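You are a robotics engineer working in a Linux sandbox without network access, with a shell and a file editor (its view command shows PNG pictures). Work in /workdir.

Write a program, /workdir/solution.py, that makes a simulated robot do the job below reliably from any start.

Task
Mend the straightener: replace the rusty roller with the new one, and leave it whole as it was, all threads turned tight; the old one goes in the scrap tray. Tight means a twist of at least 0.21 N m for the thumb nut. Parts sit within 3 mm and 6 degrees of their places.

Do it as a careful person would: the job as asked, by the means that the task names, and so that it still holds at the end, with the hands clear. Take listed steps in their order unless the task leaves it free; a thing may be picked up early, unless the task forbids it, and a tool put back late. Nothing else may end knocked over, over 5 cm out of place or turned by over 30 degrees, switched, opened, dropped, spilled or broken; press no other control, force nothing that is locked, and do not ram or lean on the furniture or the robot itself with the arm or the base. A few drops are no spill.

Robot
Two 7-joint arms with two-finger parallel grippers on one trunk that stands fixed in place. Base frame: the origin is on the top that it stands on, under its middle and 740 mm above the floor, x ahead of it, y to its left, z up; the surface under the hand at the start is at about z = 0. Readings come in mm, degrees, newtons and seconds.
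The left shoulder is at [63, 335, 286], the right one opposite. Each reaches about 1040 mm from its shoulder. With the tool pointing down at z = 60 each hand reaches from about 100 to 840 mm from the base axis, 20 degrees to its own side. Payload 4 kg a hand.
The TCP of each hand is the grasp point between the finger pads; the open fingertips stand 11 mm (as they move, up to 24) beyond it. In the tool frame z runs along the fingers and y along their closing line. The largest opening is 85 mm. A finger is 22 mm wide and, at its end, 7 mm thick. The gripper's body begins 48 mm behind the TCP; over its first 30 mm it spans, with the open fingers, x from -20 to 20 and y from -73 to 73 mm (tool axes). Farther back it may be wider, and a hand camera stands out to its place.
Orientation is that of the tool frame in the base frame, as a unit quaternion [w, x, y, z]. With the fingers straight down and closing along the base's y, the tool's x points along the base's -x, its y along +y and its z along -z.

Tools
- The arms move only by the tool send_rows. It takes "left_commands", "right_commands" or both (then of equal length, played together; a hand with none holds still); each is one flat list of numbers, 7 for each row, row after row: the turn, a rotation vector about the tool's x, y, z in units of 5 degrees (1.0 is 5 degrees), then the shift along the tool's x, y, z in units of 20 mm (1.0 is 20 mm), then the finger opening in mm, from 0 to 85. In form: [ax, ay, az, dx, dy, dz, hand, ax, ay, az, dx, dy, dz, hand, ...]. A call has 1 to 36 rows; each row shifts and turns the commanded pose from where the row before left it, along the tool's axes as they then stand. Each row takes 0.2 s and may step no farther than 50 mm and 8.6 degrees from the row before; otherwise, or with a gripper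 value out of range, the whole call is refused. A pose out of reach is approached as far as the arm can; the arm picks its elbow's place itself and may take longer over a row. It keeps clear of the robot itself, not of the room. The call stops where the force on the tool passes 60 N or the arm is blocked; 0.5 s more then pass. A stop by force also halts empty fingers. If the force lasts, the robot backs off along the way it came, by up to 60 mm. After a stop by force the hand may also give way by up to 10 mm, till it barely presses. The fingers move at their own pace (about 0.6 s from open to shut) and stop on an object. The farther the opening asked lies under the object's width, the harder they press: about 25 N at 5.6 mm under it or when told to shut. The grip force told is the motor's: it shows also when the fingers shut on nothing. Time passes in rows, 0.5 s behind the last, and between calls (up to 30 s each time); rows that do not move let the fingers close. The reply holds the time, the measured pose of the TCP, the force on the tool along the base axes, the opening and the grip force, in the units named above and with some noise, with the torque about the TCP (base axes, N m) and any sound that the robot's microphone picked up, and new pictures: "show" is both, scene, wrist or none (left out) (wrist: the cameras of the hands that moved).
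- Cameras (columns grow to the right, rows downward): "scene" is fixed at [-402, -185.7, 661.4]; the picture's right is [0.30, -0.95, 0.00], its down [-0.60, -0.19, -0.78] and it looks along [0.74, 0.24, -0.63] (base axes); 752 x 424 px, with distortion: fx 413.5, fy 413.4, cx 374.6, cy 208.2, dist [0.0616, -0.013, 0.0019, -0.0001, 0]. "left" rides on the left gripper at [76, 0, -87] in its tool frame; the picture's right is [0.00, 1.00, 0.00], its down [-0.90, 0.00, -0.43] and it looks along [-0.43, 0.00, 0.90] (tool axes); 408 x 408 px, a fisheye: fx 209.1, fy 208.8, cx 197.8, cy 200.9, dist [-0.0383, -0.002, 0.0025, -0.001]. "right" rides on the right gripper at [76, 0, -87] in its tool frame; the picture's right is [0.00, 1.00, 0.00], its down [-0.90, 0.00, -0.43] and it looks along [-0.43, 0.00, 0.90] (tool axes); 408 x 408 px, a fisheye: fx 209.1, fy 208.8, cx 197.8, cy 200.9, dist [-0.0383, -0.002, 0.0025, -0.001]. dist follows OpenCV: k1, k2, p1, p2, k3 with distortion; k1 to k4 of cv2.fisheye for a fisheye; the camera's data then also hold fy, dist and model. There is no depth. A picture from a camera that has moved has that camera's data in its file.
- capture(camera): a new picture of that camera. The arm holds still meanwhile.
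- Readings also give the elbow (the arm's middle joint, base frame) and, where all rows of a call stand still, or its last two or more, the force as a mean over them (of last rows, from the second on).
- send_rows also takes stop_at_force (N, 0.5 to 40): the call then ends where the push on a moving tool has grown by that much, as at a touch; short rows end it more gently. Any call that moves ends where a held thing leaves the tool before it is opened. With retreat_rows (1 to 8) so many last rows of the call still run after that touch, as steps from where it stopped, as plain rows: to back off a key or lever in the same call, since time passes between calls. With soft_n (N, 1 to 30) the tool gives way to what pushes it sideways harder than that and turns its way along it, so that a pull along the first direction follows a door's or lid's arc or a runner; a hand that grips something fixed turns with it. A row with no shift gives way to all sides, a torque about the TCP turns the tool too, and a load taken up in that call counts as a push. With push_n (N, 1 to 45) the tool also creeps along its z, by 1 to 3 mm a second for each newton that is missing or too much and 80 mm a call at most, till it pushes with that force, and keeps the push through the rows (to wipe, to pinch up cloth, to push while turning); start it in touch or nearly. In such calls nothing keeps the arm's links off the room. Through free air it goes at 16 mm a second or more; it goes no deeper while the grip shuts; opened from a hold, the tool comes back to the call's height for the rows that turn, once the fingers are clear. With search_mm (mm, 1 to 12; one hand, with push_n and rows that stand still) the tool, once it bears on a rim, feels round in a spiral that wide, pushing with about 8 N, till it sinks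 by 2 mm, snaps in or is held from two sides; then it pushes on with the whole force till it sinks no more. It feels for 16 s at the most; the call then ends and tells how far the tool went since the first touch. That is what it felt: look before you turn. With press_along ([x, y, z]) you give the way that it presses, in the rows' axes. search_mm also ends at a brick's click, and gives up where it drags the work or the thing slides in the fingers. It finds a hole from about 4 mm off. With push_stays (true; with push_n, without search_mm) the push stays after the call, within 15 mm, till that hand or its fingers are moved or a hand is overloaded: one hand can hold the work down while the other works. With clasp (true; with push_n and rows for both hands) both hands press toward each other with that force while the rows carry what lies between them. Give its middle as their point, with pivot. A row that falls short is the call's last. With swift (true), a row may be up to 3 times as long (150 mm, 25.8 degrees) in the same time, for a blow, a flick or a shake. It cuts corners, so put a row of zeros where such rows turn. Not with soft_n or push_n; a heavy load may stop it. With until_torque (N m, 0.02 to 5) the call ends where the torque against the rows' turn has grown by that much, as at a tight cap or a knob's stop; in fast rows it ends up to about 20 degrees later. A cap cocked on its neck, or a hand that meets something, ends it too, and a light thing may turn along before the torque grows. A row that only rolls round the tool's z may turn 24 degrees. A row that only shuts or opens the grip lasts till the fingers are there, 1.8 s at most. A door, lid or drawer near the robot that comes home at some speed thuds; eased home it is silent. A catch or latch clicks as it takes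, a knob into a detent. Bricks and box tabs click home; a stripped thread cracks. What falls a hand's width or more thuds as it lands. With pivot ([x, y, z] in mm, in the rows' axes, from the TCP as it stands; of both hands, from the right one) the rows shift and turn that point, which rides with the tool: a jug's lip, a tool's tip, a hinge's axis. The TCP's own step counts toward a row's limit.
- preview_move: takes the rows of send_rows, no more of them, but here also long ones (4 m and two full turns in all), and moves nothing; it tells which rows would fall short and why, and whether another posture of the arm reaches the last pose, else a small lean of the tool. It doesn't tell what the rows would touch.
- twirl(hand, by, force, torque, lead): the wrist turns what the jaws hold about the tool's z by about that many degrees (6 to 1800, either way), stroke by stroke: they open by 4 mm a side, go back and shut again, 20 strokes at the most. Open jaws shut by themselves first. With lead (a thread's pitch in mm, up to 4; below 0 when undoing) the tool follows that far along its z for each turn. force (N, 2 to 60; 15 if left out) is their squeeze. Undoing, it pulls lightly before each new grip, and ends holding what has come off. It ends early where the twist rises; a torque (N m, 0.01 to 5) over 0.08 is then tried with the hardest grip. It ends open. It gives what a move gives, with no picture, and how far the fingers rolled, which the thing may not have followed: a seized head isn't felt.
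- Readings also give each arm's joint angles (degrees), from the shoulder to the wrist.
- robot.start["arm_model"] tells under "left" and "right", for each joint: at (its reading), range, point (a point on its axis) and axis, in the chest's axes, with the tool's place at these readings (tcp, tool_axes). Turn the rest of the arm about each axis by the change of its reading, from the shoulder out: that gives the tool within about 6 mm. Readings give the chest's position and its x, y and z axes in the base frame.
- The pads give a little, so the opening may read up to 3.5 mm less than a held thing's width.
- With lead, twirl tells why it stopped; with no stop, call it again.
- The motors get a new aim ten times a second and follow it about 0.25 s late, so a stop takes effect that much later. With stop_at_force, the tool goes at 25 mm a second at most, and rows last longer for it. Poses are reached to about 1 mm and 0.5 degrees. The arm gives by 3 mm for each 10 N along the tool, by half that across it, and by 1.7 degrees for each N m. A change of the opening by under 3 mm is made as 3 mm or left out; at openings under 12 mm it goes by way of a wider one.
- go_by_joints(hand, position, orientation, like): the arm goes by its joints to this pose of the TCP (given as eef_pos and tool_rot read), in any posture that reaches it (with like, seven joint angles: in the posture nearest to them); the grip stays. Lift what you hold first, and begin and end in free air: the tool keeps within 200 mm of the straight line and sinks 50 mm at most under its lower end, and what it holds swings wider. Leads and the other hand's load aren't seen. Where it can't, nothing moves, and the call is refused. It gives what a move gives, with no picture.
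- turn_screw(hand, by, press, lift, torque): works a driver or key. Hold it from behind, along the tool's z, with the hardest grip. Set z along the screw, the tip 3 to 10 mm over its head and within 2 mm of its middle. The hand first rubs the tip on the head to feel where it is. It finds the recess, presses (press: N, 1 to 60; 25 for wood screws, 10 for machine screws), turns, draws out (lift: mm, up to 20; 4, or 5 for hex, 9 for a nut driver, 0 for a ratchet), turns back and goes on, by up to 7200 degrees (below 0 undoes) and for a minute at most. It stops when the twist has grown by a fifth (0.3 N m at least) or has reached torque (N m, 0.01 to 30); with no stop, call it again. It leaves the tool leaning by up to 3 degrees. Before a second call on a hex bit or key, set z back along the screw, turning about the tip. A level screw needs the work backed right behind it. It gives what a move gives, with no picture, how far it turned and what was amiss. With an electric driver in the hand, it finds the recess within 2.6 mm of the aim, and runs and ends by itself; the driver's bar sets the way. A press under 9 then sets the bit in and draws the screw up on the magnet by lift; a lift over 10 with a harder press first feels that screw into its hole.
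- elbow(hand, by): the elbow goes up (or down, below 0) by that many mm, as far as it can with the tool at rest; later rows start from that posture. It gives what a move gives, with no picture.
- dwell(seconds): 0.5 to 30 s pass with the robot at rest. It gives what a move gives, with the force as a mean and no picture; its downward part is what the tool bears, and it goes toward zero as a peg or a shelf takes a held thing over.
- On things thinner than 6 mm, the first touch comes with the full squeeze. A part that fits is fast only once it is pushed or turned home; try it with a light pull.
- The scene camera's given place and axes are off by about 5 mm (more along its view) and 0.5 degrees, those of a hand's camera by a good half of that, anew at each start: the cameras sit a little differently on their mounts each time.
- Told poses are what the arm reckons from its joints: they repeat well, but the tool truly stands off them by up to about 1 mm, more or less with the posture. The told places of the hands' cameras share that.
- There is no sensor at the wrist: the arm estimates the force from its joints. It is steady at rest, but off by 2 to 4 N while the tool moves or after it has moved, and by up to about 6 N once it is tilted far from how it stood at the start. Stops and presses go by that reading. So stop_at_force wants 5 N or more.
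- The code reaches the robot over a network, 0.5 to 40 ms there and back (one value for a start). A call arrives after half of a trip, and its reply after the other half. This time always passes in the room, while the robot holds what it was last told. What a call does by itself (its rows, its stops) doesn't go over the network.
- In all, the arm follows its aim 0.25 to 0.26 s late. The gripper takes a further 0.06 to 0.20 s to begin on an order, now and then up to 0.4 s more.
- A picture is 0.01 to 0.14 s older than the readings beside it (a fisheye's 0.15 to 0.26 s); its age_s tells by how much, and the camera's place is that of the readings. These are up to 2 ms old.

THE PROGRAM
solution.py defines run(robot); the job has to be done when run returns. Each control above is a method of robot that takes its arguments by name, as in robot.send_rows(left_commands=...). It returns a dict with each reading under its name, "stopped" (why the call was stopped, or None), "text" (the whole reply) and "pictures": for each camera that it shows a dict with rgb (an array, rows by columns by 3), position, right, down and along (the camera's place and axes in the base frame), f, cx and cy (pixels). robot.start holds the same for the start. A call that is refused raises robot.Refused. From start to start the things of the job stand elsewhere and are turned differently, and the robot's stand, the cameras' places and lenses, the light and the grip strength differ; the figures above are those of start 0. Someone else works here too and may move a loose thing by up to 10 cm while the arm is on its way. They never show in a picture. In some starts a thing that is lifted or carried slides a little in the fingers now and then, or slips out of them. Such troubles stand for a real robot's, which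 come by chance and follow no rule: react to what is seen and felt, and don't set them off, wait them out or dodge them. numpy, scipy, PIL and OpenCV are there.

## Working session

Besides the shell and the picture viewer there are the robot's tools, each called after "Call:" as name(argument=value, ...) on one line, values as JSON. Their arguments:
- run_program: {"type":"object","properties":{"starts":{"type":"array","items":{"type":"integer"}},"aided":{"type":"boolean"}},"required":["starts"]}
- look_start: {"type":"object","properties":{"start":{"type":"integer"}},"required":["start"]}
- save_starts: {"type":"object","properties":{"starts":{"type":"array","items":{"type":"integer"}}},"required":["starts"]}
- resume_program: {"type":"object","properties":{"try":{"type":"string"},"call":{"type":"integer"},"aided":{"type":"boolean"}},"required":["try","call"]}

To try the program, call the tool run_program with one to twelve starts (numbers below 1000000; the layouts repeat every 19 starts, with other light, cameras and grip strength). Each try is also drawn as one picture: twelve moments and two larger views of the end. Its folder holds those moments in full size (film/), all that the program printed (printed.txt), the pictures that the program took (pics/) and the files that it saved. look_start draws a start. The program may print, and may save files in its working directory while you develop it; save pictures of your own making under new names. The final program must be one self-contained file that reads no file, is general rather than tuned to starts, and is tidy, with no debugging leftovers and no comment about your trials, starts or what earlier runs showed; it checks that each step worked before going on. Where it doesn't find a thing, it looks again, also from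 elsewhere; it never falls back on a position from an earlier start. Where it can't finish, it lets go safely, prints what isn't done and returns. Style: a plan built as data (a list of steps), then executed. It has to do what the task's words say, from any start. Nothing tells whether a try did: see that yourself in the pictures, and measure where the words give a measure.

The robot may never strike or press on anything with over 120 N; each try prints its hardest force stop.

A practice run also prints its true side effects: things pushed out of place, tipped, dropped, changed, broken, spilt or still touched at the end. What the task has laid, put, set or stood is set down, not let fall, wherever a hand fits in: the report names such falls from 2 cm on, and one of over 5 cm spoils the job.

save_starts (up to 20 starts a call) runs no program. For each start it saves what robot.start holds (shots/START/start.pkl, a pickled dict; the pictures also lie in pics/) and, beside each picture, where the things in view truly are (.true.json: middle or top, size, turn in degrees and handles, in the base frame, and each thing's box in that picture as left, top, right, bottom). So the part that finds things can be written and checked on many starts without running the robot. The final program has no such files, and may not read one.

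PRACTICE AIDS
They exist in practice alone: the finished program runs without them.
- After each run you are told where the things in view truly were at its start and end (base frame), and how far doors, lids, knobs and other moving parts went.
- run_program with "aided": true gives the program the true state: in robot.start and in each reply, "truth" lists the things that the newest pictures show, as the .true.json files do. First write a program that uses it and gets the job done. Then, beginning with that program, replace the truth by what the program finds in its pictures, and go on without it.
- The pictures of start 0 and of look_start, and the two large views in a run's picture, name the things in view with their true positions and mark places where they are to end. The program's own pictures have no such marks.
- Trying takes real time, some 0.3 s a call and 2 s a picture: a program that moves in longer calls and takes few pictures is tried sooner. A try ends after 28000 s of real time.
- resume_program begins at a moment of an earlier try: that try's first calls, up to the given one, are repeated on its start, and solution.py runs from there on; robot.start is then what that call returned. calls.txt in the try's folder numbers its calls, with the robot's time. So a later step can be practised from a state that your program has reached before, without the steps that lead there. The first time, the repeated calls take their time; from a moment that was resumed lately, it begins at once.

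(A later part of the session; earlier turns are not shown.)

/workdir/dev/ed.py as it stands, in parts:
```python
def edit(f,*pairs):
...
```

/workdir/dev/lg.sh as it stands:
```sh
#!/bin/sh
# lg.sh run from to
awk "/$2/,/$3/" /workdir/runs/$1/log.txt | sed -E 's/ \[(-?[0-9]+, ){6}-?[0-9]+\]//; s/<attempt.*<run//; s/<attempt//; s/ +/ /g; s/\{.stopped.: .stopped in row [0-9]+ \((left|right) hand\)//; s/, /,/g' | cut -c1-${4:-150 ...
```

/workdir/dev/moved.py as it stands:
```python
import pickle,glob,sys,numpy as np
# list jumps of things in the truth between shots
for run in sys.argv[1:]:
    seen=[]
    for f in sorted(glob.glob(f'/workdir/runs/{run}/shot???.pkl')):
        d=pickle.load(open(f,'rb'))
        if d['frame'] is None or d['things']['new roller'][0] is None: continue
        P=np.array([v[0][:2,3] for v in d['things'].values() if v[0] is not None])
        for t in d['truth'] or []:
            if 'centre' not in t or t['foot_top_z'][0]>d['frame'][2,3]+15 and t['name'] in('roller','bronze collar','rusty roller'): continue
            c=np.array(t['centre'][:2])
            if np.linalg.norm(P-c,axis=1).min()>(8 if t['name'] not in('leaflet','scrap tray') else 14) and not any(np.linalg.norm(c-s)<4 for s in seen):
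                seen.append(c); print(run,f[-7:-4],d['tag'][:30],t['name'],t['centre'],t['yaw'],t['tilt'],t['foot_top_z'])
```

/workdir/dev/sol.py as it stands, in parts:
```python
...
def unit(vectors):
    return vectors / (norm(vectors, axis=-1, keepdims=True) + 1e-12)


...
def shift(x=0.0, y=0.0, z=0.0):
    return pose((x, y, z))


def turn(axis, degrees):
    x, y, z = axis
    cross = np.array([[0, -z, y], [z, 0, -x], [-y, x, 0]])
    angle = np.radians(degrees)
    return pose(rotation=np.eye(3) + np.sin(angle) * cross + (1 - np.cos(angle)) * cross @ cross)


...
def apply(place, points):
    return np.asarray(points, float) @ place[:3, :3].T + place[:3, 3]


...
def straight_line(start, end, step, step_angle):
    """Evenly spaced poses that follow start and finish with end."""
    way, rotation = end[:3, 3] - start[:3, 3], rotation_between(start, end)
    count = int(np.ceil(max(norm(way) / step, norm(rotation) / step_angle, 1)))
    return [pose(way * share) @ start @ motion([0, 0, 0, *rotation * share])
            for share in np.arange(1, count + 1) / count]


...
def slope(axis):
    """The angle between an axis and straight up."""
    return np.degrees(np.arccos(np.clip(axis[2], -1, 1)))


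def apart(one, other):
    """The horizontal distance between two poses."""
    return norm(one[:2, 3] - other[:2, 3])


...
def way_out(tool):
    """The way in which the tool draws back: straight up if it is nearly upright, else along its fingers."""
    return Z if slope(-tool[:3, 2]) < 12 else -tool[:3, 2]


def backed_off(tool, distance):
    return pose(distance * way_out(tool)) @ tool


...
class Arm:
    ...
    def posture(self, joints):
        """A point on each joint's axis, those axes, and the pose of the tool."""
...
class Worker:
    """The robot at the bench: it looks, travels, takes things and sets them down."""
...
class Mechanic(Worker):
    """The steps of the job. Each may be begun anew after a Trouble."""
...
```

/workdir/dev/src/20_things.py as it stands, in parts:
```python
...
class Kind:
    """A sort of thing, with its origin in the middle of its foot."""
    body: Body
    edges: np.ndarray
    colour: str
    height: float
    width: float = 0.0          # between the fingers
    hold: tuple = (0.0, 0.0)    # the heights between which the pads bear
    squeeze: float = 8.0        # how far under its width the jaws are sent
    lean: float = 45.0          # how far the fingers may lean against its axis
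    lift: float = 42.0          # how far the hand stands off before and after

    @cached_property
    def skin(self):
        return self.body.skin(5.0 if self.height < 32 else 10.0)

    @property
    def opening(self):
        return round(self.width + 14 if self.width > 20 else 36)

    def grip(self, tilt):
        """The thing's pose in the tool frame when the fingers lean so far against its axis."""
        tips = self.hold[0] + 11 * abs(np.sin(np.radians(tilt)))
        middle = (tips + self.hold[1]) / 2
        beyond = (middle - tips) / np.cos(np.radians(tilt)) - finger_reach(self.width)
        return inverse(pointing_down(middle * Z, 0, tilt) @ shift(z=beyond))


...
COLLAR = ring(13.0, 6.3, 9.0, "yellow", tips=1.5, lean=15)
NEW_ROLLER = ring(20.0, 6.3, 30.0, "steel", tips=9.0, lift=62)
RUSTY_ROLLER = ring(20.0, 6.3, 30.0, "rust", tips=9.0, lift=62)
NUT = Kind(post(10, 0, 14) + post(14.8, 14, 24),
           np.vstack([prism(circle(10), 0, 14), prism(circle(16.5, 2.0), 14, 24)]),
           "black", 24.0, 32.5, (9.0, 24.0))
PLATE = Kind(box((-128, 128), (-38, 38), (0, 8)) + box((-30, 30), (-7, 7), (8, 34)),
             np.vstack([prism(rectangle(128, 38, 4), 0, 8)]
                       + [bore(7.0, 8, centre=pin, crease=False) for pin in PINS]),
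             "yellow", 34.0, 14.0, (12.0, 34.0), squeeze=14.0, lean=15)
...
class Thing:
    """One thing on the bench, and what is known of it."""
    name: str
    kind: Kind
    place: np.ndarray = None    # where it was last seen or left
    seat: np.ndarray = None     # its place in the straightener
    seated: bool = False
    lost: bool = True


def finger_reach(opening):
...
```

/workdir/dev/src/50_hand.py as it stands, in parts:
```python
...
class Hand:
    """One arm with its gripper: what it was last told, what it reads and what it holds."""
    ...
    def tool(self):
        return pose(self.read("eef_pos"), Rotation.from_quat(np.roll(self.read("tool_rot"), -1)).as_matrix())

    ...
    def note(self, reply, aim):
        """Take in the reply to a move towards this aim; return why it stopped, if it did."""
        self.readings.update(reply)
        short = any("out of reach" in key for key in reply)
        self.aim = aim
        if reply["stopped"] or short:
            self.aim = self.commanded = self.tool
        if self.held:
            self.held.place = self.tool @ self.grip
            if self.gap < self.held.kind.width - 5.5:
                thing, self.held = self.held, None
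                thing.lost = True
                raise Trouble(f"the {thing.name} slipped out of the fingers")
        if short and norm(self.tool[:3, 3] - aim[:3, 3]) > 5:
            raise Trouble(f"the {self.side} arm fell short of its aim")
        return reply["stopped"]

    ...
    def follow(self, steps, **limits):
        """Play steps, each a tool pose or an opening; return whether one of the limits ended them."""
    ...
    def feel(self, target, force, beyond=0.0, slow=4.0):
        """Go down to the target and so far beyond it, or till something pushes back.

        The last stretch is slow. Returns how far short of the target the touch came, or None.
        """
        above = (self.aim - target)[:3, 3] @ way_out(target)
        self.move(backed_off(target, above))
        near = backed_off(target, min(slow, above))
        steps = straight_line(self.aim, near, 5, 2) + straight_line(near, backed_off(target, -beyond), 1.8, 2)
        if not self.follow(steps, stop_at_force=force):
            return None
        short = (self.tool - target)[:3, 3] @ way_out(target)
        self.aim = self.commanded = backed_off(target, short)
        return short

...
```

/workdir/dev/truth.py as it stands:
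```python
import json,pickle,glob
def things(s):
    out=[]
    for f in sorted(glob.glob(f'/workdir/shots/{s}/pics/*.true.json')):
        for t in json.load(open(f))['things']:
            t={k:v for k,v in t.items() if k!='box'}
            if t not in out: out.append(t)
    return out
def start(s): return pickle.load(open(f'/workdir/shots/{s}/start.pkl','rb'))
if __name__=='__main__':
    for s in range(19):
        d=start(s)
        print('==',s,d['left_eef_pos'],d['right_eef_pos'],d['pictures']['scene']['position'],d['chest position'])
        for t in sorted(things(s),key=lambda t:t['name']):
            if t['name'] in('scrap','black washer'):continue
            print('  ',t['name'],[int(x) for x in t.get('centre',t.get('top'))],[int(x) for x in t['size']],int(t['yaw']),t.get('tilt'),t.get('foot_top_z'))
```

```bash
cd /workdir/dev && ./lg.sh 022_start3 "STEP put the plate back" "While trying" 190 | head -70
```

```text
STEP put the plate back
 #284 633.8 l se set_opening<take [200.2,-141.9,113.9] [1.7,0.7,0.0] -0.12 36.8 
 #285 635.5 l go go<travel [337.2,-176.4,97.3] [1.5,-0.2,0.6] -0.07 36.8 
 #286 636.2 l se move<go [336.8,-177.3,75.5] [2.5,0.1,-0.2] 0.04 36.8 
 shot 51 left approach<take<fetch<fit
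 near yellow moved [8.04 7.21 0. ] sure 0.46
 sight plate False [ 337.05 -176.8 -2.6 ] err [ 2.05 89.2 0.4 ] tilt 0
 large yellow [ 334.66 -266.38 -2.6 ] 83.9 sure 0.71
 found plate [ 334.66 -266.38 -2.6 ] err [-0.34 -0.38 0.4 ] tilt 0
 #289 647.7 l go go<travel [334.6,-266.5,75.3] [1.4,1.0,0.7] -0.06 36.8 
 shot 52 left approach<take<fetch<fit
 near yellow moved [0.11 0.35 0. ] sure 0.74
 sight plate True [ 334.76 -266.03 -2.6 ] err [-0.24 -0.03 0.4 ] tilt 0
 #292 649.5 l se move<feel [334.7,-266.5,75.5] [1.5,0.9,0.7] -0.06 36.8 
 #293 652.3 l se feel<grasp [334.9,-265.9,33.2] [1.1,1.0,0.7] 0.01 36.8 
 #294 653.4 l se set_opening<grasp [334.8,-265.9,33.2] [1.2,1.8,2.3] -0.08 14.0 
 shot 53 left measure_grip<take<fetch<fit
 near yellow moved [-0.18 0.48 0. ] sure 0.77
 grip plate [ 0.23 -0.23 35.8 ] err [-0.21 0.15 0.3 ] tilt 0
 #297 656.8 l se lift<take [334.6,-265.6,75.0] [1.6,-0.4,-4.6] -0.13 14.0 
 #298 658.5 l se move<go [335.0,-265.0,156.5] [1.6,0.9,-3.6] 0.0 14.0 
 #299 667.9 l go go<travel [216.2,-181.9,157.5] [0.4,-1.1,-2.2] -0.12 14.0 
 #300 668.6 l se move<go [216.4,-182.1,135.1] [0.2,0.0,-3.0] -0.04 14.0 
 shot 54 left measure_grip<hover<fit
 near yellow moved [-0.71 -0.33 0. ] sure 0.76
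 grip plate [ 0.65 0.42 35.8 ] err [-0.31 -0.19 0.6 ] tilt 0
 #303 670.4 l se move<lower_onto_seat [217.0,-181.8,121.4] [1.3,-1.0,-2.7] -0.03 14.0 
 #304 672.9 l se feel<lower_onto_seat [216.9,-181.8,114.9] [0.6,-1.2,-2.1] -0.11 14.0 : touch"}
 short 22.21
 #305 673.6 l se move<lower_onto_seat [216.7,-181.3,120.4] [1.9,-0.2,-2.1] -0.11 14.0 
 #306 674.3 l se move<lower_onto_seat [218.5,-181.4,120.2] [2.0,-0.5,-2.3] -0.15 14.0 
 #307 676.4 l se feel<lower_onto_seat [218.4,-182.1,114.9] [-0.1,1.3,-0.8] 0.06 14.0 : touch"}
 short 22.21
 #308 677.1 l se move<lower_onto_seat [218.3,-182.0,119.4] [1.8,-0.7,-3.0] -0.08 14.0 
 #309 677.9 l se move<lower_onto_seat [218.4,-181.0,119.5] [0.9,0.5,-1.7] -0.1 14.0 
 #310 680.1 l se feel<lower_onto_seat [217.8,-181.2,114.8] [1.7,-1.1,-2.2] -0.03 14.0 : touch"}
 short 22.11
 #311 680.9 l se move<lower_onto_seat [217.5,-180.5,120.0] [2.1,1.2,-4.0] -0.08 14.0 
 #312 681.6 l se move<lower_onto_seat [216.6,-180.7,119.8] [2.1,1.3,-4.0] -0.02 14.0 
 #313 683.8 l se feel<lower_onto_seat [216.5,-180.8,114.7] [1.3,0.9,-1.5] -0.01 14.0 : touch"}
 short 22.01
 #314 684.5 l se move<lower_onto_seat [216.0,-180.1,119.4] [0.6,0.7,-4.1] 0.01 14.0 
 #315 685.2 l se move<lower_onto_seat [215.1,-181.5,119.4] [2.6,-0.4,-2.3] -0.08 14.0 
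 #316 687.5 l se feel<lower_onto_seat [215.2,-181.6,114.7] [0.1,-1.8,-1.2] 0.0 14.0 : touch"}
 short 22.01
 #317 688.3 l se move<lower_onto_seat [215.4,-181.2,119.3] [1.4,0.0,-4.7] -0.04 14.0 
 #318 689.0 l se move<lower_onto_seat [216.7,-183.2,119.3] [1.3,-0.9,-4.5] 0.02 14.0 
 #319 691.1 l se feel<lower_onto_seat [216.4,-183.5,115.1] [0.8,1.1,-2.5] -0.02 14.0 : touch"}
 short 22.41
 #320 691.8 l se move<lower_onto_seat [216.2,-182.9,119.9] [0.7,-0.5,-4.2] -0.22 14.0 
 #321 692.6 l se move<lower_onto_seat [217.7,-182.9,119.7] [0.9,-0.4,-3.9] -0.1 14.0 
 #322 694.7 l se feel<lower_onto_seat [217.7,-184.2,114.9] [0.4,0.7,-1.4] -0.01 14.0 : touch"}
 short 22.21
 #323 695.5 l se move<lower_onto_seat [217.7,-183.3,119.8] [0.5,0.1,-3.0] -0.11 14.0 
 #324 696.2 l se move<lower_onto_seat [220.5,-181.8,119.4] [0.7,-0.3,-3.9] -0.15 14.0 
 #325 698.3 l se feel<lower_onto_seat [220.6,-182.1,115.0] [-0.2,0.5,-0.8] -0.04 14.0 : touch"}
 short 22.31
 #326 699.0 l se move<lower_onto_seat [220.7,-181.7,119.1] [1.4,-1.0,-2.5] -0.15 14.0 
 #327 699.8 l se move<lower_onto_seat [219.4,-180.3,119.6] [2.1,0.1,-3.4] 0.09 14.0 
 #328 701.8 l se feel<lower_onto_seat [219.6,-180.9,115.1] [0.9,-0.1,-1.4] 0.0 14.0 : touch"}
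 short 22.41
 #329 702.5 l se move<lower_onto_seat [219.5,-180.7,119.5] [3.2,-0.8,-4.2] -0.09 14.0 
 #330 703.3 l se move<lower_onto_seat [217.7,-178.6,119.8] [1.8,-0.9,-3.9] -0.14 14.0 
 #331 705.5 l se feel<lower_onto_seat [218.0,-179.5,114.8] [0.8,-1.1,-0.1] -0.13 14.0 : touch"}
 short 22.11
 #332 706.2 l se move<lower_onto_seat [218.0,-179.0,119.1] [-0.3,-1.4,-4.5] -0.13 14.0 
 #333 706.9 l se move<lower_onto_seat [215.6,-179.2,119.0] [0.4,-0.2,-3.6] 0.02 14.0 
 #334 708.9 l se feel<lower_onto_seat [216.2,-179.6,114.5] [2.3,0.3,-1.8] -0.22 14.0 : touch"}
 short 21.81
 #335 709.6 l se move<lower_onto_seat [215.8,-179.7,119.3] [1.1,1.2,-4.7] -0.11 14.0 
```

```bash
cd /workdir/dev && ./lg.sh 022_start6 "STEP put the plate back" "STEP put the first washer" 170 | grep -v "move<lower_onto\|move<feel\|feel<lower_onto\|move<go" | head -150
```

```text
STEP put the plate back
 #301 698.2 r se set_opening<take [193.3,54.1,107.5] [2.1,-0.9,0.7] -0.12 36.5 
 #302 700.0 r go go<travel [320.1,-16.2,90.7] [0.5,-0.4,0.4] 0.04 36.5 
 shot 47 right approach<take<fetch<fit
 near yellow moved [0.1 0.02 0. ] sure 0.96
 sight plate True [320.22 -16.02 -9.3 ] err [-0.78 -0.02 -0.3 ] tilt 0
 #307 705.4 r se feel<grasp [320.2,-16.0,27.3] [1.9,-0.4,0.9] 0.01 36.5 
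 #308 706.5 r se set_opening<grasp [319.9,-15.9,27.3] [1.1,-1.6,0.0] 0.04 13.9 
 shot 48 right measure_grip<take<fetch<fit
 near yellow moved [-0.16 -0.09 0. ] sure 0.96
 grip plate [-0.21 -0.13 36.6 ] err [-0.07 -0.07 -0.4 ] tilt 0
 #311 709.3 r se lift<take [320.7,-15.8,56.9] [2.5,-1.0,-0.7] -0.08 0.0 : the held thing left the tool; the commanded pose is now the measured one'}
While trying to put the plate back: the plate slipped out of the fingers
 #312 710.5 r se move<free_hands [321.2,-15.9,117.3] [1.9,-1.1,-0.3] 0.04 0.0 
 #313 712.7 r go go<travel [320.6,-15.9,181.0] [1.6,-0.5,0.4] -0.08 0.0 
 shot 49 right recover
 large yellow [319.94 -15.95 -9.3 ] 76.2 sure 0.74
 found plate [319.94 -15.95 -9.3 ] err [-1.06 0.05 -0.3 ] tilt 0
 #316 715.4 r se set_opening<take [320.8,-16.0,180.5] [1.7,-0.5,0.2] -0.06 36.0 
 #317 723.6 r go go<travel [320.3,-16.0,68.7] [0.9,-0.8,1.1] -0.1 36.0 
 shot 50 right approach<take<fetch<fit
 near yellow moved [ 0.33 -0.46 0. ] sure 0.71
 sight plate True [320.27 -16.41 -9.3 ] err [-0.73 -0.41 -0.3 ] tilt 0
 #321 728.2 r se feel<grasp [319.9,-16.3,26.2] [1.3,-1.1,1.1] -0.02 36.0 
 #322 729.4 r se set_opening<grasp [319.6,-16.0,27.5] [1.0,-1.2,1.1] 0.07 13.9 
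 shot 51 right measure_grip<take<fetch<fit
 near yellow moved [-0.02 0.51 0. ] sure 0.76
 grip plate [-0.27 0.14 36.8 ] err [-0.26 0.3 -0.3 ] tilt 0
 #325 732.8 r se lift<take [320.3,-16.4,68.9] [1.1,-1.6,-6.3] 0.0 13.9 
 #327 742.9 r go go<travel [205.7,14.0,129.0] [1.2,-0.8,-5.2] -0.01 13.9 
 shot 52 right measure_grip<hover<fit
 near yellow moved [-0.04 0.07 0. ] sure 0.76
 grip plate [-0.21 0.08 36.8 ] err [-0.29 -0.33 0.3 ] tilt 0
 short 22.20
 short 22.00
 short 21.80
 short 21.90
 short 22.00
 short 22.00
 short 22.20
 short 22.00
 short 21.80
 short 21.80
 short 22.30
 short 21.80
 short 21.90
 short 22.10
 short 21.90
 short 21.50
 short 21.80
While trying to put the plate back: the plate does not go onto its seat
 #381 804.3 r se move<free_hands [207.9,11.7,125.3] [1.1,-2.5,-6.1] -0.1 13.9 
 #383 806.8 r go go<travel [319.9,-16.2,90.6] [1.2,-0.6,-3.8] -0.13 13.9 
 shot 53 right measure_grip<hover<set_down<free_hands
 near yellow moved [-0.79 -1.34 0. ] sure 0.70
 grip plate [-1.71 -0.35 36.8 ] err [-0.64 -1.48 1.6 ] tilt 1
 #388 812.8 r se feel<set_down [321.0,-13.3,27.3] [0.6,-0.7,-1.9] -0.06 13.9 : touch"}
 short -0.19
 #389 814.5 r se let_go<release [321.0,-14.1,69.3] [2.9,-1.5,-0.4] 0.03 36.5 
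 shot 54 right release<set_down<free_hands<recover
 near yellow moved [0.74 1.8 0. ] sure 0.73
 sight plate True [320.74 -14.2 -9.3 ] err [-0.26 -0.2 -0.3 ] tilt 0
 #392 817.8 r go go<travel [320.5,-14.3,180.8] [1.3,-1.5,0.1] -0.2 36.5 
 shot 55 right recover
 #395 821.8 r go go<travel [320.4,-14.2,68.7] [1.2,-1.1,1.5] 0.02 36.5 
 shot 56 right approach<take<fetch<fit
 near yellow moved [0.04 0.16 0. ] sure 0.73
 sight plate True [320.78 -14.03 -9.3 ] err [-0.22 -0.03 -0.3 ] tilt 0
 #399 826.4 r se feel<grasp [320.7,-13.8,26.3] [2.3,-1.3,1.0] -0.03 36.5 
 #400 827.7 r se set_opening<grasp [320.7,-13.7,26.4] [3.2,-0.8,0.5] 0.0 13.9 
 shot 57 right measure_grip<take<fetch<fit
 near yellow moved [-0.49 -0.44 0. ] sure 0.77
 grip plate [-0.7 -0.37 35.71] err [ 0.26 -0.19 -0.3 ] tilt 0
 #403 831.1 r se lift<take [321.0,-13.9,69.6] [2.3,-2.5,-5.2] -0.06 13.9 
 #405 833.9 r go go<travel [206.1,13.7,128.1] [2.3,-1.3,-4.5] 0.03 13.9 
 shot 58 right measure_grip<hover<fit
 near yellow moved [0.22 0.13 0. ] sure 0.76
 grip plate [-0.52 -0.19 35.71] err [-0.69 -0.21 -0. ] tilt 0
 short 22.20
 short 22.30
 short 22.10
 short 22.50
 short 22.10
 short 22.10
 short 22.20
 short 22.10
 short 21.80
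 short 22.30
 short 22.00
 short 22.70
 short 22.30
 short 22.50
 short 22.20
 short 21.90
 short 21.90
While trying to put the plate back: the plate does not go onto its seat
 #459 895.9 r se move<free_hands [209.0,11.6,125.8] [2.7,-2.4,-3.6] 0.02 13.9 
 #461 898.4 r go go<travel [320.2,-15.6,90.7] [1.8,-1.1,-4.2] -0.11 13.9 
 shot 59 right measure_grip<hover<set_down<free_hands
 near yellow moved [ 0.24 -0.74 0. ] sure 0.67
 grip plate [-1.18 0.23 35.71] err [-0.08 -1.3 2.1 ] tilt 1
 #466 904.1 r se feel<set_down [320.1,-14.1,26.5] [3.0,-1.7,-2.9] -0.17 13.9 : touch"}
 short 0.10
 #467 905.7 r se let_go<release [320.4,-15.0,68.6] [2.1,-1.3,-0.9] 0.01 36.5 
 shot 60 right release<set_down<free_hands<recover
 near yellow moved [0.89 2.39 0. ] sure 0.72
 sight plate True [320.89 -13.61 -9.3 ] err [-0.11 0.39 -0.3 ] tilt 0
 #470 909.0 r go go<travel [320.0,-14.2,181.3] [2.8,-1.3,-0.6] 0.01 36.5 
 shot 61 right recover
 #473 912.7 r go go<travel [321.0,-13.1,68.0] [1.8,-2.3,0.9] 0.02 36.5 
 shot 62 right approach<take<fetch<fit
 near yellow moved [-0.03 0.05 0. ] sure 0.71
 sight plate True [320.86 -13.56 -9.3 ] err [-0.14 0.44 -0.3 ] tilt 0
 #477 917.4 r se feel<grasp [321.1,-13.7,27.2] [2.4,-1.6,0.9] 0.04 36.5 
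 #478 918.5 r se set_opening<grasp [321.2,-13.8,27.3] [3.6,-1.2,5.4] -0.07 13.9 
 shot 63 right measure_grip<take<fetch<fit
 near yellow moved [ 0.13 -0.59 0. ] sure 0.75
 grip plate [-0.35 0.28 36.6 ] err [ 0.19 -0. -0.3 ] tilt 0
 #481 921.9 r se lift<take [320.9,-13.4,68.8] [0.8,-0.3,-0.3] -0.13 0.0 : the held thing left the tool; the commanded pose is now the measured one'}
While trying to put the plate back: the plate slipped out of the fingers
 #482 923.0 r se move<free_hands [320.8,-13.5,126.3] [3.0,-0.8,0.5] -0.06 0.0 
 #483 925.2 r go go<travel [320.3,-13.3,181.1] [1.3,-1.8,-0.9] 0.0 0.0 
 shot 64 right recover
 large yellow [320.52 -13.52 -9.3 ] 76.1 sure 0.95
 found plate [320.52 -13.52 -9.3 ] err [-0.48 0.48 -0.3 ] tilt 0
 #486 928.0 r se set_opening<take [320.3,-13.4,180.9] [1.3,-1.8,-0.9] 0.0 36.0 
 #487 936.2 r go go<travel [320.5,-13.7,68.9] [1.7,-1.6,0.1] -0.01 36.0 
 shot 65 right approach<take<fetch<fit
 near yellow moved [0.48 0.27 0. ] sure 0.95
 sight plate True [321. -13.25 -9.3 ] err [ 0. 0.75 -0.3 ] tilt 0
 #491 940.8 r se feel<grasp [321.0,-13.0,26.9] [2.2,-0.8,1.3] 0.16 36.0 
 #492 941.9 r se set_opening<grasp [321.0,-13.1,26.9] [2.7,-0.6,1.2] 0.11 13.9 
 shot 66 right measure_grip<take<fetch<fit
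 near yellow moved [-0.47 0.27 0. ] sure 0.97
 grip plate [ 0.05 0.52 36.2 ] err [-0.31 1.08 -0.3 ] tilt 0
 #495 945.3 r se lift<take [321.2,-12.8,69.4] [1.9,-1.6,-5.0] -0.02 13.9 
 #497 955.4 r go go<travel [205.3,13.7,128.8] [2.7,-2.7,-4.7] -0.04 13.9 
 shot 67 right measure_grip<hover<fit
 near yellow moved [-0.4 0.24 0. ] sure 0.96
 grip plate [ 0.18 0.08 36.2 ] err [-0.79 -0.25 0.2 ] tilt 0
 short 0.30
 #502 964.0 r se let_go<release [205.4,13.3,128.7] [2.3,-1.2,0.2] 0.03 36.5 
 shot 68 right release<fit<attempt
 near yellow moved [-0.38 0.23 0. ] sure 0.97
 sight plate True [205.41 13.84 50.2 ] err [-0.59 -0.16 0.2 ] tilt 1
STEP put the first washer back
```

```bash
cd /workdir/dev && ./lg.sh 022_start5 "STEP screw the first nut" "catch_thread.*XXXX" 170 | grep -v "move<lower_onto\|move<feel\|move<go" | head -90; python3 moved.py 022_start3 022_start5 022_start13 022_start4 022_start6 022_start8
```

```text
STEP screw the first nut tight
 #334 727.5 l se set_opening<take [369.7,80.0,125.4] [-2.1,3.5,1.0] 0.02 46.0 
 #335 730.9 l go go<travel [592.1,-8.8,120.6] [-1.4,1.1,0.9] -0.04 46.0 
 shot 65 left approach<take<fetch<screw_on
 near black moved [ 0.03 -0.25 0. ] sure 0.74
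 sight first nut True [591.67 -8.83 -9.4 ] err [ 0.67 -0.83 0.6 ] tilt 0
 #340 736.4 l se feel<grasp [591.2,-8.4,23.3] [-0.3,1.6,1.1] 0.0 46.0 
 #341 737.5 l se set_opening<grasp [591.7,-8.5,23.7] [-1.7,1.5,2.5] 0.0 32.8 
 shot 66 left measure_grip<take<fetch<screw_on
 near black moved [-0.36 1.14 0. ] sure 0.47
 grip first nut [-0.83 -0.38 33.11] err [ 0.37 -0.6 0.6 ] tilt 0
 #344 741.2 l se lift<take [591.8,-8.5,65.1] [-2.1,2.6,0.4] -0.1 32.8 
 #346 744.9 l go go<travel [590.5,119.6,124.8] [-1.0,2.2,1.5] -0.03 32.8 
 #347 748.1 l se catch_thread<screw_on [590.9,119.9,124.4] [-0.4,1.8,0.6] -0.04 32.8 
 shot 67 left measure_grip<catch_thread<screw_on
 near black moved [0.56 0.39 0. ] sure 0.64
 grip first nut [-0.34 0.1 33.1 ] err [-0.22 0.72 0.4 ] tilt 1
 #351 752.3 l se feel<lower_onto_seat [590.3,121.0,103.8] [-3.5,4.8,9.1] 0.04 32.8 
While trying to screw the first nut tight: the first nut does not go onto its seat
 #352 753.1 l se move<free_hands [592.1,118.4,130.2] [0.2,3.8,6.2] -0.18 32.8 
 #353 759.8 l go go<travel [592.0,-8.4,120.3] [0.3,3.3,-0.7] -0.01 32.8 
 shot 68 left measure_grip<hover<set_down<free_hands
 near black moved [ 0.31 -0.29 0. ] sure 0.64
 grip first nut [ 0.07 -0. 33.1 ] err [ 0.65 -0.71 0.9 ] tilt 0
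 #358 766.0 l se feel<set_down [592.1,-9.0,23.7] [0.0,1.4,0.5] 0.03 32.8 : touch"}
 short 0.00
 #359 767.5 l se let_go<release [591.8,-8.5,65.7] [-0.8,1.6,1.1] 0.0 46.4 
 shot 69 left release<set_down<free_hands<recover
 near black moved [ 0.41 -0.74 0. ] sure 0.76
 sight first nut True [592.41 -8.74 -9.4 ] err [ 0.41 -0.74 0.6 ] tilt 0
 #362 770.8 l go go<travel [591.7,-8.4,180.6] [-0.9,3.0,-1.2] -0.12 46.4 
 shot 70 left recover
 #365 776.3 l go go<travel [592.3,-9.6,64.8] [-1.0,3.4,2.3] -0.04 46.4 
 shot 71 left approach<take<fetch<screw_on
 near black moved [0.06 0.09 0. ] sure 0.67
 sight first nut True [592.46 -8.66 -9.4 ] err [ 0.46 -0.66 0.6 ] tilt 0
 #369 781.0 l se feel<grasp [592.3,-9.0,22.2] [-2.4,1.2,1.2] 0.09 46.4 
 #370 782.6 l se set_opening<grasp [592.4,-9.1,22.2] [-2.4,1.3,1.4] 0.09 32.8 
 shot 72 left measure_grip<take<fetch<screw_on
 near black moved [-0.01 -0. 0. ] sure 0.44
 grip first nut [-0.22 0.01 31.6 ] err [ 0.21 -0.69 0.6 ] tilt 0
 #373 786.1 l se lift<take [592.7,-8.9,64.0] [1.0,3.0,1.3] -0.04 32.8 
 #375 789.6 l go go<travel [590.2,119.9,122.9] [0.0,1.9,0.3] -0.07 32.8 
 #376 792.8 l se catch_thread<screw_on [589.7,120.2,123.1] [0.5,1.6,1.1] -0.03 32.8 
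 shot 73 left measure_grip<catch_thread<screw_on
 near black moved [ 0.09 -0.02 0. ] sure 0.71
 grip first nut [-0.22 0.11 31.6 ] err [-0.29 0.96 0.4 ] tilt 0
 #380 796.5 l se feel<lower_onto_seat [589.9,120.7,104.5] [-1.8,0.6,1.1] -0.01 32.8 : touch"}
 short 1.30
 #381 802.2 l se catch_thread<screw_on [589.6,119.2,101.6] [-1.1,3.1,1.9] -0.03 32.8 
 #382 802.9 l se move<catch_thread [589.6,119.2,101.6] [2.5,1.3,-8.4] -0.05 32.8 
 #383 810.2 l se grip_anew<screw_on [590.0,119.6,102.9] [0.7,1.8,1.0] 0.01 32.3 
 #384 816.0 l se screw_on [590.3,120.3,102.2] [-0.9,4.3,1.7] 0.0 32.3 
 #385 823.3 l se grip_anew<screw_on [590.0,119.9,102.1] [0.5,2.4,0.2] 0.07 32.3 
 #386 829.0 l se screw_on [590.0,120.1,101.5] [0.7,5.6,-0.8] -0.03 32.3 
 #387 836.2 l se grip_anew<screw_on [589.9,119.6,101.6] [-3.1,3.0,0.9] -0.03 32.8 
 #388 841.9 l se screw_on [590.2,120.3,101.1] [0.3,4.3,0.2] 0.02 32.8 
 #389 849.0 l se grip_anew<screw_on [589.9,119.6,101.0] [-2.3,0.7,2.3] -0.03 32.3 
 #390 854.7 l se screw_on [590.3,120.6,100.4] [-1.4,6.7,0.8] 0.01 32.3 
 #391 862.4 l se grip_anew<screw_on [589.8,119.1,100.2] [-1.4,1.2,1.9] 0.06 32.3 
 #392 868.1 l se screw_on [590.6,120.8,99.6] [0.4,5.9,-0.3] -0.04 32.3 
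 #393 875.2 l se grip_anew<screw_on [590.0,119.7,99.4] [-0.5,3.1,1.9] 0.04 32.8 
 #394 880.9 l se screw_on [590.1,120.5,98.9] [0.0,4.4,0.9] 0.06 32.8 
 #395 888.1 l se grip_anew<screw_on [589.9,119.7,98.4] [-1.4,2.0,1.1] -0.03 32.3 
 #396 893.8 l se screw_on [590.0,120.2,97.6] [0.8,6.2,2.3] 0.1 32.3 
 #397 901.1 l se grip_anew<screw_on [589.9,119.2,98.2] [0.6,3.5,1.4] -0.04 31.9 
 #398 906.9 l se screw_on [590.5,120.8,97.4] [0.3,5.3,-0.6] 0.03 31.9 
 #399 914.1 l se grip_anew<screw_on [589.8,119.9,97.4] [-2.0,2.1,-0.4] -0.06 32.8 
 #400 919.8 l se screw_on [590.2,120.2,96.9] [-0.7,7.1,0.2] 0.08 32.8 
 #401 926.9 l se grip_anew<screw_on [589.9,119.2,96.2] [-1.4,0.8,1.3] 0.03 32.8 
 #402 932.2 l se screw_on [590.2,120.6,95.7] [-1.1,2.5,2.5] -0.16 32.3 : torque'}
 #403 938.5 l se grip_anew<screw_on [589.9,120.3,96.5] [-1.9,2.7,1.6] 0.18 31.9 
 #404 939.2 l se move<tighten [589.9,120.3,96.5] [-2.6,3.8,3.6] 0.4 31.9 
 #405 939.9 l se move<tighten [589.9,120.3,96.4] [0.9,0.0,2.7] 0.6 31.9 
 #406 940.7 l se move<tighten [590.0,120.3,96.4] [-0.1,0.2,-0.3] 0.59 31.9 
 #407 941.4 l se move<tighten [590.1,120.5,96.3] [-1.8,0.6,1.1] 0.62 31.9 
 #408 942.9 l se let_go<screw_on [590.1,120.2,138.5] [-0.5,2.5,0.3] -0.08 46.0 
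 shot 74 left screw_on
 nut [ 0. 0. -1.01]
STEP screw the second nut tight
 #411 949.0 l go go<travel [281.2,54.1,120.4] [-0.3,-1.1,1.4] 0.02 46.0 
 shot 75 left approach<take<fetch<screw_on
 near black moved [0.32 0.21 0. ] sure 0.89
 sight second nut True [281.78 55.36 -9.4 ] err [ 0.78 -0.64 0.6 ] tilt 0
 #416 954.8 l se feel<grasp [281.8,54.8,22.5] [0.5,2.3,0.8] 0.1 46.0 
 #417 956.2 l se set_opening<grasp [281.8,54.8,22.4] [0.9,2.4,0.8] 0.09 31.9 
 shot 76 left measure_grip<take<fetch<screw_on
 near black moved [-0.66 0.43 0. ] sure 0.50
 grip second nut [-0.95 -0.14 31.81] err [-0.09 0.31 0.6 ] tilt 0
 #420 959.6 l se lift<take [281.4,54.6,64.5] [-1.4,1.5,-0.8] -0.04 31.9 
022_start3 035 approach<take<fetch<scrap bridge plate [335.0, -266.0, 14.0] -96.0 0 [-3.0, 31.0]
022_start5 044 approach<take<fetch<fit roller [217.0, -49.0, 5.0] 172.0 0 [-10.0, 20.0]
```

```bash
cd /workdir/dev && cat ed.py && cat state.py shots.py show.py && grep -n "left the tool" -B1 -A1 ../runs/022_start6/calls.txt | head; ls ../runs/022_start6 | head -20; du -sh ../runs; df -h /workdir | tail -1; nproc
```

```text
def edit(f,*pairs):
    f='/workdir/dev/src/'+f if not f.startswith('/') else f
    s=open(f).read()
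    for p in pairs:
        if len(p)==2:
            assert s.count(p[0])==1,(s.count(p[0]),p[0]); s=s.replace(*p)
        else:
            a=s.index(p[0]); b=s.index(p[1],a) if p[1] else len(s); s=s[:a]+p[2]+s[b:]
    open(f,'w').write(s)
# rebuild a Mechanic from a saved shot
from shots import *
import truth,re
class FakeRobot:
    class Refused(Exception): pass
def mech(run,n):
    s=int(re.search(r'start(\d+)',run).group(1))
    r=FakeRobot()
    try: r.start=pickle.load(open(f'/workdir/runs/{run}/start0.pkl','rb'))
    except Exception: r.start=truth.start(s if s<38 else s%19)
    m=Mechanic(r); p=load(run,n); d=p.d; b=m.bench
    b.frame=d['frame']; b.outline=d['outline']; b.stacks=d['stacks']
    if b.frame is not None: b.level=b.frame[2,3]
    for k,(pl,lost,seated,seat) in d['things'].items(): t=b.things[k]; t.place,t.lost,t.seated,t.seat=pl,lost,seated,seat
    m.hands.sort(key=lambda h:list(d['hands']).index(h.side))
    if 'readings' in d: m.hands[0].readings.update(d['readings'])
    for h in m.hands:
        tool,gap,held,grip=d['hands'][h.side]; h.aim=tool; h.opening=gap; h.held=held and b.things[held]; h.grip=grip
    if 'reserved' in d: b.reserved=Body(*d['reserved'])
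    m.p=p
    return m
def topview(b,extra=(),text='',k=0.5):
    xs,ys=np.arange(950,-300,-1/k),np.arange(700,-700,-1/k); P=grid(xs,ys,[0]); im=np.full((len(P),3),60,np.uint8)
    im[depth_inside(b.outline,P)>0]=(150,170,200)
    def paint(body,col):
        for pl,sz in zip(body.poses,body.sizes):
            pts=Body(pl,sz).skin(10); pts=pts[pts[:,2]<400]
            if len(pts): cv2.fillConvexPoly(im,cv2.convexHull(np.column_stack([(700-pts[:,1])*k,(950-pts[:,0])*k]).astype(np.int32)),col)
    im=im.reshape(len(xs),len(ys),3)
    paint(b.reserved,(190,210,160)); paint(MAST+b.hands[0].arm.column+b.hands[1].arm.column,(90,90,90)); paint(FRAME.at(b.frame),(0,120,0))
    C=dict(black=(0,0,0),yellow=(230,200,0),steel=(255,255,255),rust=(140,60,0),red=(220,0,0),paper=(235,235,235))
    for t in sorted([t for t in b.things.values() if not t.lost],key=lambda t:t.place[2,3]): paint(t.kind.body.at(t.place),C[t.kind.colour])
    for e in extra: paint(e,(255,0,255))
    cv2.putText(im,text+' '+b.hands[0].side,(4,14),0,.5,(0,255,0)); return im
from sol import *; from viz import *; import pickle,glob,time,sys
np.set_printoptions(suppress=True,linewidth=200,precision=2)
def load(run,n,corr=None):
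    d=pickle.load(open(f'/workdir/runs/{run}/shot{n:03d}.pkl','rb'))
    p=Picture(d['data'],d['bench'],d['corr'] if corr is None else corr,Body(*d['robot'])); p.d=d; p.tag=d['tag']; p.n=n
    b=Bench([]); b.frame=d['frame']; b.outline=d['outline']; b.stacks=d['stacks']
    if b.frame is not None: b.level=b.frame[2,3]
    for k,(pl,lost,seated,seat) in d['things'].items(): t=b.things[k]; t.place,t.lost,t.seated,t.seat=pl,lost,seated,seat
    p.b=b; return p
def every(run): return [load(run,int(f[-7:-4])) for f in sorted(glob.glob(f'/workdir/runs/{run}/shot???.pkl'))]
from shots import *
# show.py run n:thing ...   (thing may be empty for whole picture)
tiles=[]; size=380; cols=5
for a in sys.argv[1:]:
    if a.startswith('size='): size=int(a[5:]); cols=1900//size; continue
    if '_start' in a: run=a; continue
    n,_,name=a.partition(':'); p=load(run,int(n)); b=p.b
    if not name:
        outs=[Outline(p,t.kind,t.place,b.solids(t)) for t in b.things.values() if not t.lost]
        if b.outline is not None:
            class O: pixels=p.project(np.vstack([np.linspace([*a,0],[*c,0],30) for a,c in zip(b.outline,np.roll(b.outline,1,0))]))
            outs.append(O)
        h,w=p.rgb.shape[:2]; tiles.append(draw(p,outs,size,half=w/2,centre=np.array([w/2,h/2]),text=f'{run} {n} {p.tag[:30]}')); continue
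    t=[t for k,t in b.things.items() if k.replace(' ','').startswith(name)][0]
    x,q=find_near(t.kind,p,t.place,b.solids(t)); o=Outline(p,t.kind,x,b.solids(t))
    pts=apply(x,t.kind.skin); pts=pts[p.shows(pts,b.solids(t)+t.kind.body.at(x))]
    tiles.append(draw(p,[o],size,text='%s %s %s\n%.2f q%.2f c%.2f s%.2f %s'%(run,n,p.tag[:25],q,o.quality(),colour_match(t.kind,p,x,b.solids(t)),o.share,np.median(p.at(p.chroma,pts),0)-p.bench if len(pts) else '')))
sheet(tiles,min(cols,len(tiles)))
calls.txt
film
film.png
log.txt
pics
printed.txt
shot000.pkl
shot001.pkl
shot002.pkl
shot003.pkl
shot004.pkl
shot005.pkl
shot006.pkl
shot007.pkl
shot008.pkl
shot009.pkl
shot010.pkl
shot011.pkl
shot012.pkl
shot013.pkl
1.1G	../runs
/dev/vda        252G  2.6G   79G   4% /
2
```

```bash
cd /workdir/dev && cp -r src src_before_slips && cat > e.py <<'E'
from ed import edit
edit('20_things.py',
('''    lift: float = 42.0          # how far the hand stands off before and after
''','''    lift: float = 42.0          # how far the hand stands off before and after
    tumbles: tuple = ()         # the slopes of its axis at which it can lie after a fall
'''),
('''    def grip(self, tilt):''','''    def resting(self, angle):
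        """Its pose when it lies on the origin with its axis at this slope."""
        place = turn(Y, angle) @ shift(z=-self.height / 2)
        return shift(z=-apply(place, self.skin)[:, 2].min()) @ place

    @cached_property
    def attitudes(self):
        """The poses in which it can lie on the origin."""
        return [turn(Z, yaw) @ self.resting(angle) for angle in (0, *self.tumbles)
                for yaw in (range(0, 360, 20) if angle % 180 else [0])]

    def grip(self, tilt):'''),
('''tips=9.0, lift=62)
RUSTY''','''tips=9.0, lift=62, tumbles=(90,))
RUSTY'''),
('''"rust", tips=9.0, lift=62)''','''"rust", tips=9.0, lift=62, tumbles=(90,))'''),
('''32.5, (9.0, 24.0))''','''32.5, (9.0, 24.0), tumbles=(68, 90, 180))'''),
('''    lost: bool = True
''','''    lost: bool = True
    fallen: bool = False        # it may lie on anything, any way up
'''))
edit('50_hand.py',
('''            if self.gap < self.held.kind.width - 5.5:
                thing, self.held = self.held, None
                thing.lost = True
''','''            if self.gap < self.held.kind.width - 5.5 or "left the tool" in str(reply["stopped"]):
                thing, self.held = self.held, None
                thing.seated, thing.lost, thing.fallen = False, True, True
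'''),
('''        if not self.follow(steps, stop_at_force=force):
            return None
        short = (self.tool - target)[:3, 3] @ way_out(target)
''','''        stopped = self.follow(steps, stop_at_force=force)
        short = (self.tool - target)[:3, 3] @ way_out(target)
        if not stopped and short + beyond < 3:
            return None
'''))
E
python3 e.py; cat > inject.py <<'E'
# ---- dev only: drop things on purpose
_rng=np.random.default_rng(); _M=[None]
_mi=Mechanic.__init__
def _init(s,r):
    _mi(s,r); _M[0]=s
    global _rng; _rng=np.random.default_rng(int(abs(r.start['left_eef_pos'][0]*10+r.start['right_eef_pos'][1]*1000))+SEED)
Mechanic.__init__=_init
_count={}
def _drop(hand,toward=None):
    t=hand.held; _count[t.name]=_count.get(t.name,0)+1
    o=hand.opening; d=np.zeros(3) if toward is None else hand.tool[:3,:3].T@unit(toward)*8
    rows=[0,0,0,*d/20,t.kind.width+12]*3+[0,0,0,0,0,0,t.kind.width+12]*2+[0,0,0,0,0,0,o]
    r=hand.robot.send_rows(**{hand.side+'_commands':[float(x) for x in rows]})
    print('DROP',t.name,(hand.tool@hand.grip)[:3,3]); r['stopped']='the held thing left the tool'
    hand.note(r,hand.aim)
def _chance(hand,p):
    return hand.held and _rng.random()<p.get(hand.held.kind,p[None])*0.45**_count.get(hand.held.name,0)
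_lift=Worker.lift
def _lift2(s,hand):
    if _chance(hand,P_LIFT):
        hand.follow(straight_line(hand.aim,backed_off(hand.aim,_rng.uniform(25,45)),5,2)); _drop(hand)
    _lift(s,hand)
Worker.lift=_lift2
_sw=Hand.swing
def _sw2(h,target,joints,splits=3):
    if splits==3 and apart(h.tool,target)>30 and _chance(h,P_CARRY):
        f=_rng.uniform(.1,.9); j=h.joints*(1-f)+joints*f
        _sw(h,h.arm.posture(j)[2],j,2); _drop(h,(target-h.tool)[:3,3])
    _sw(h,target,joints,splits)
Hand.swing=_sw2
SEED=1
P_LIFT={None:.3}; P_CARRY={None:.5,PLATE:.25}
E
```

```text
(no output)
```

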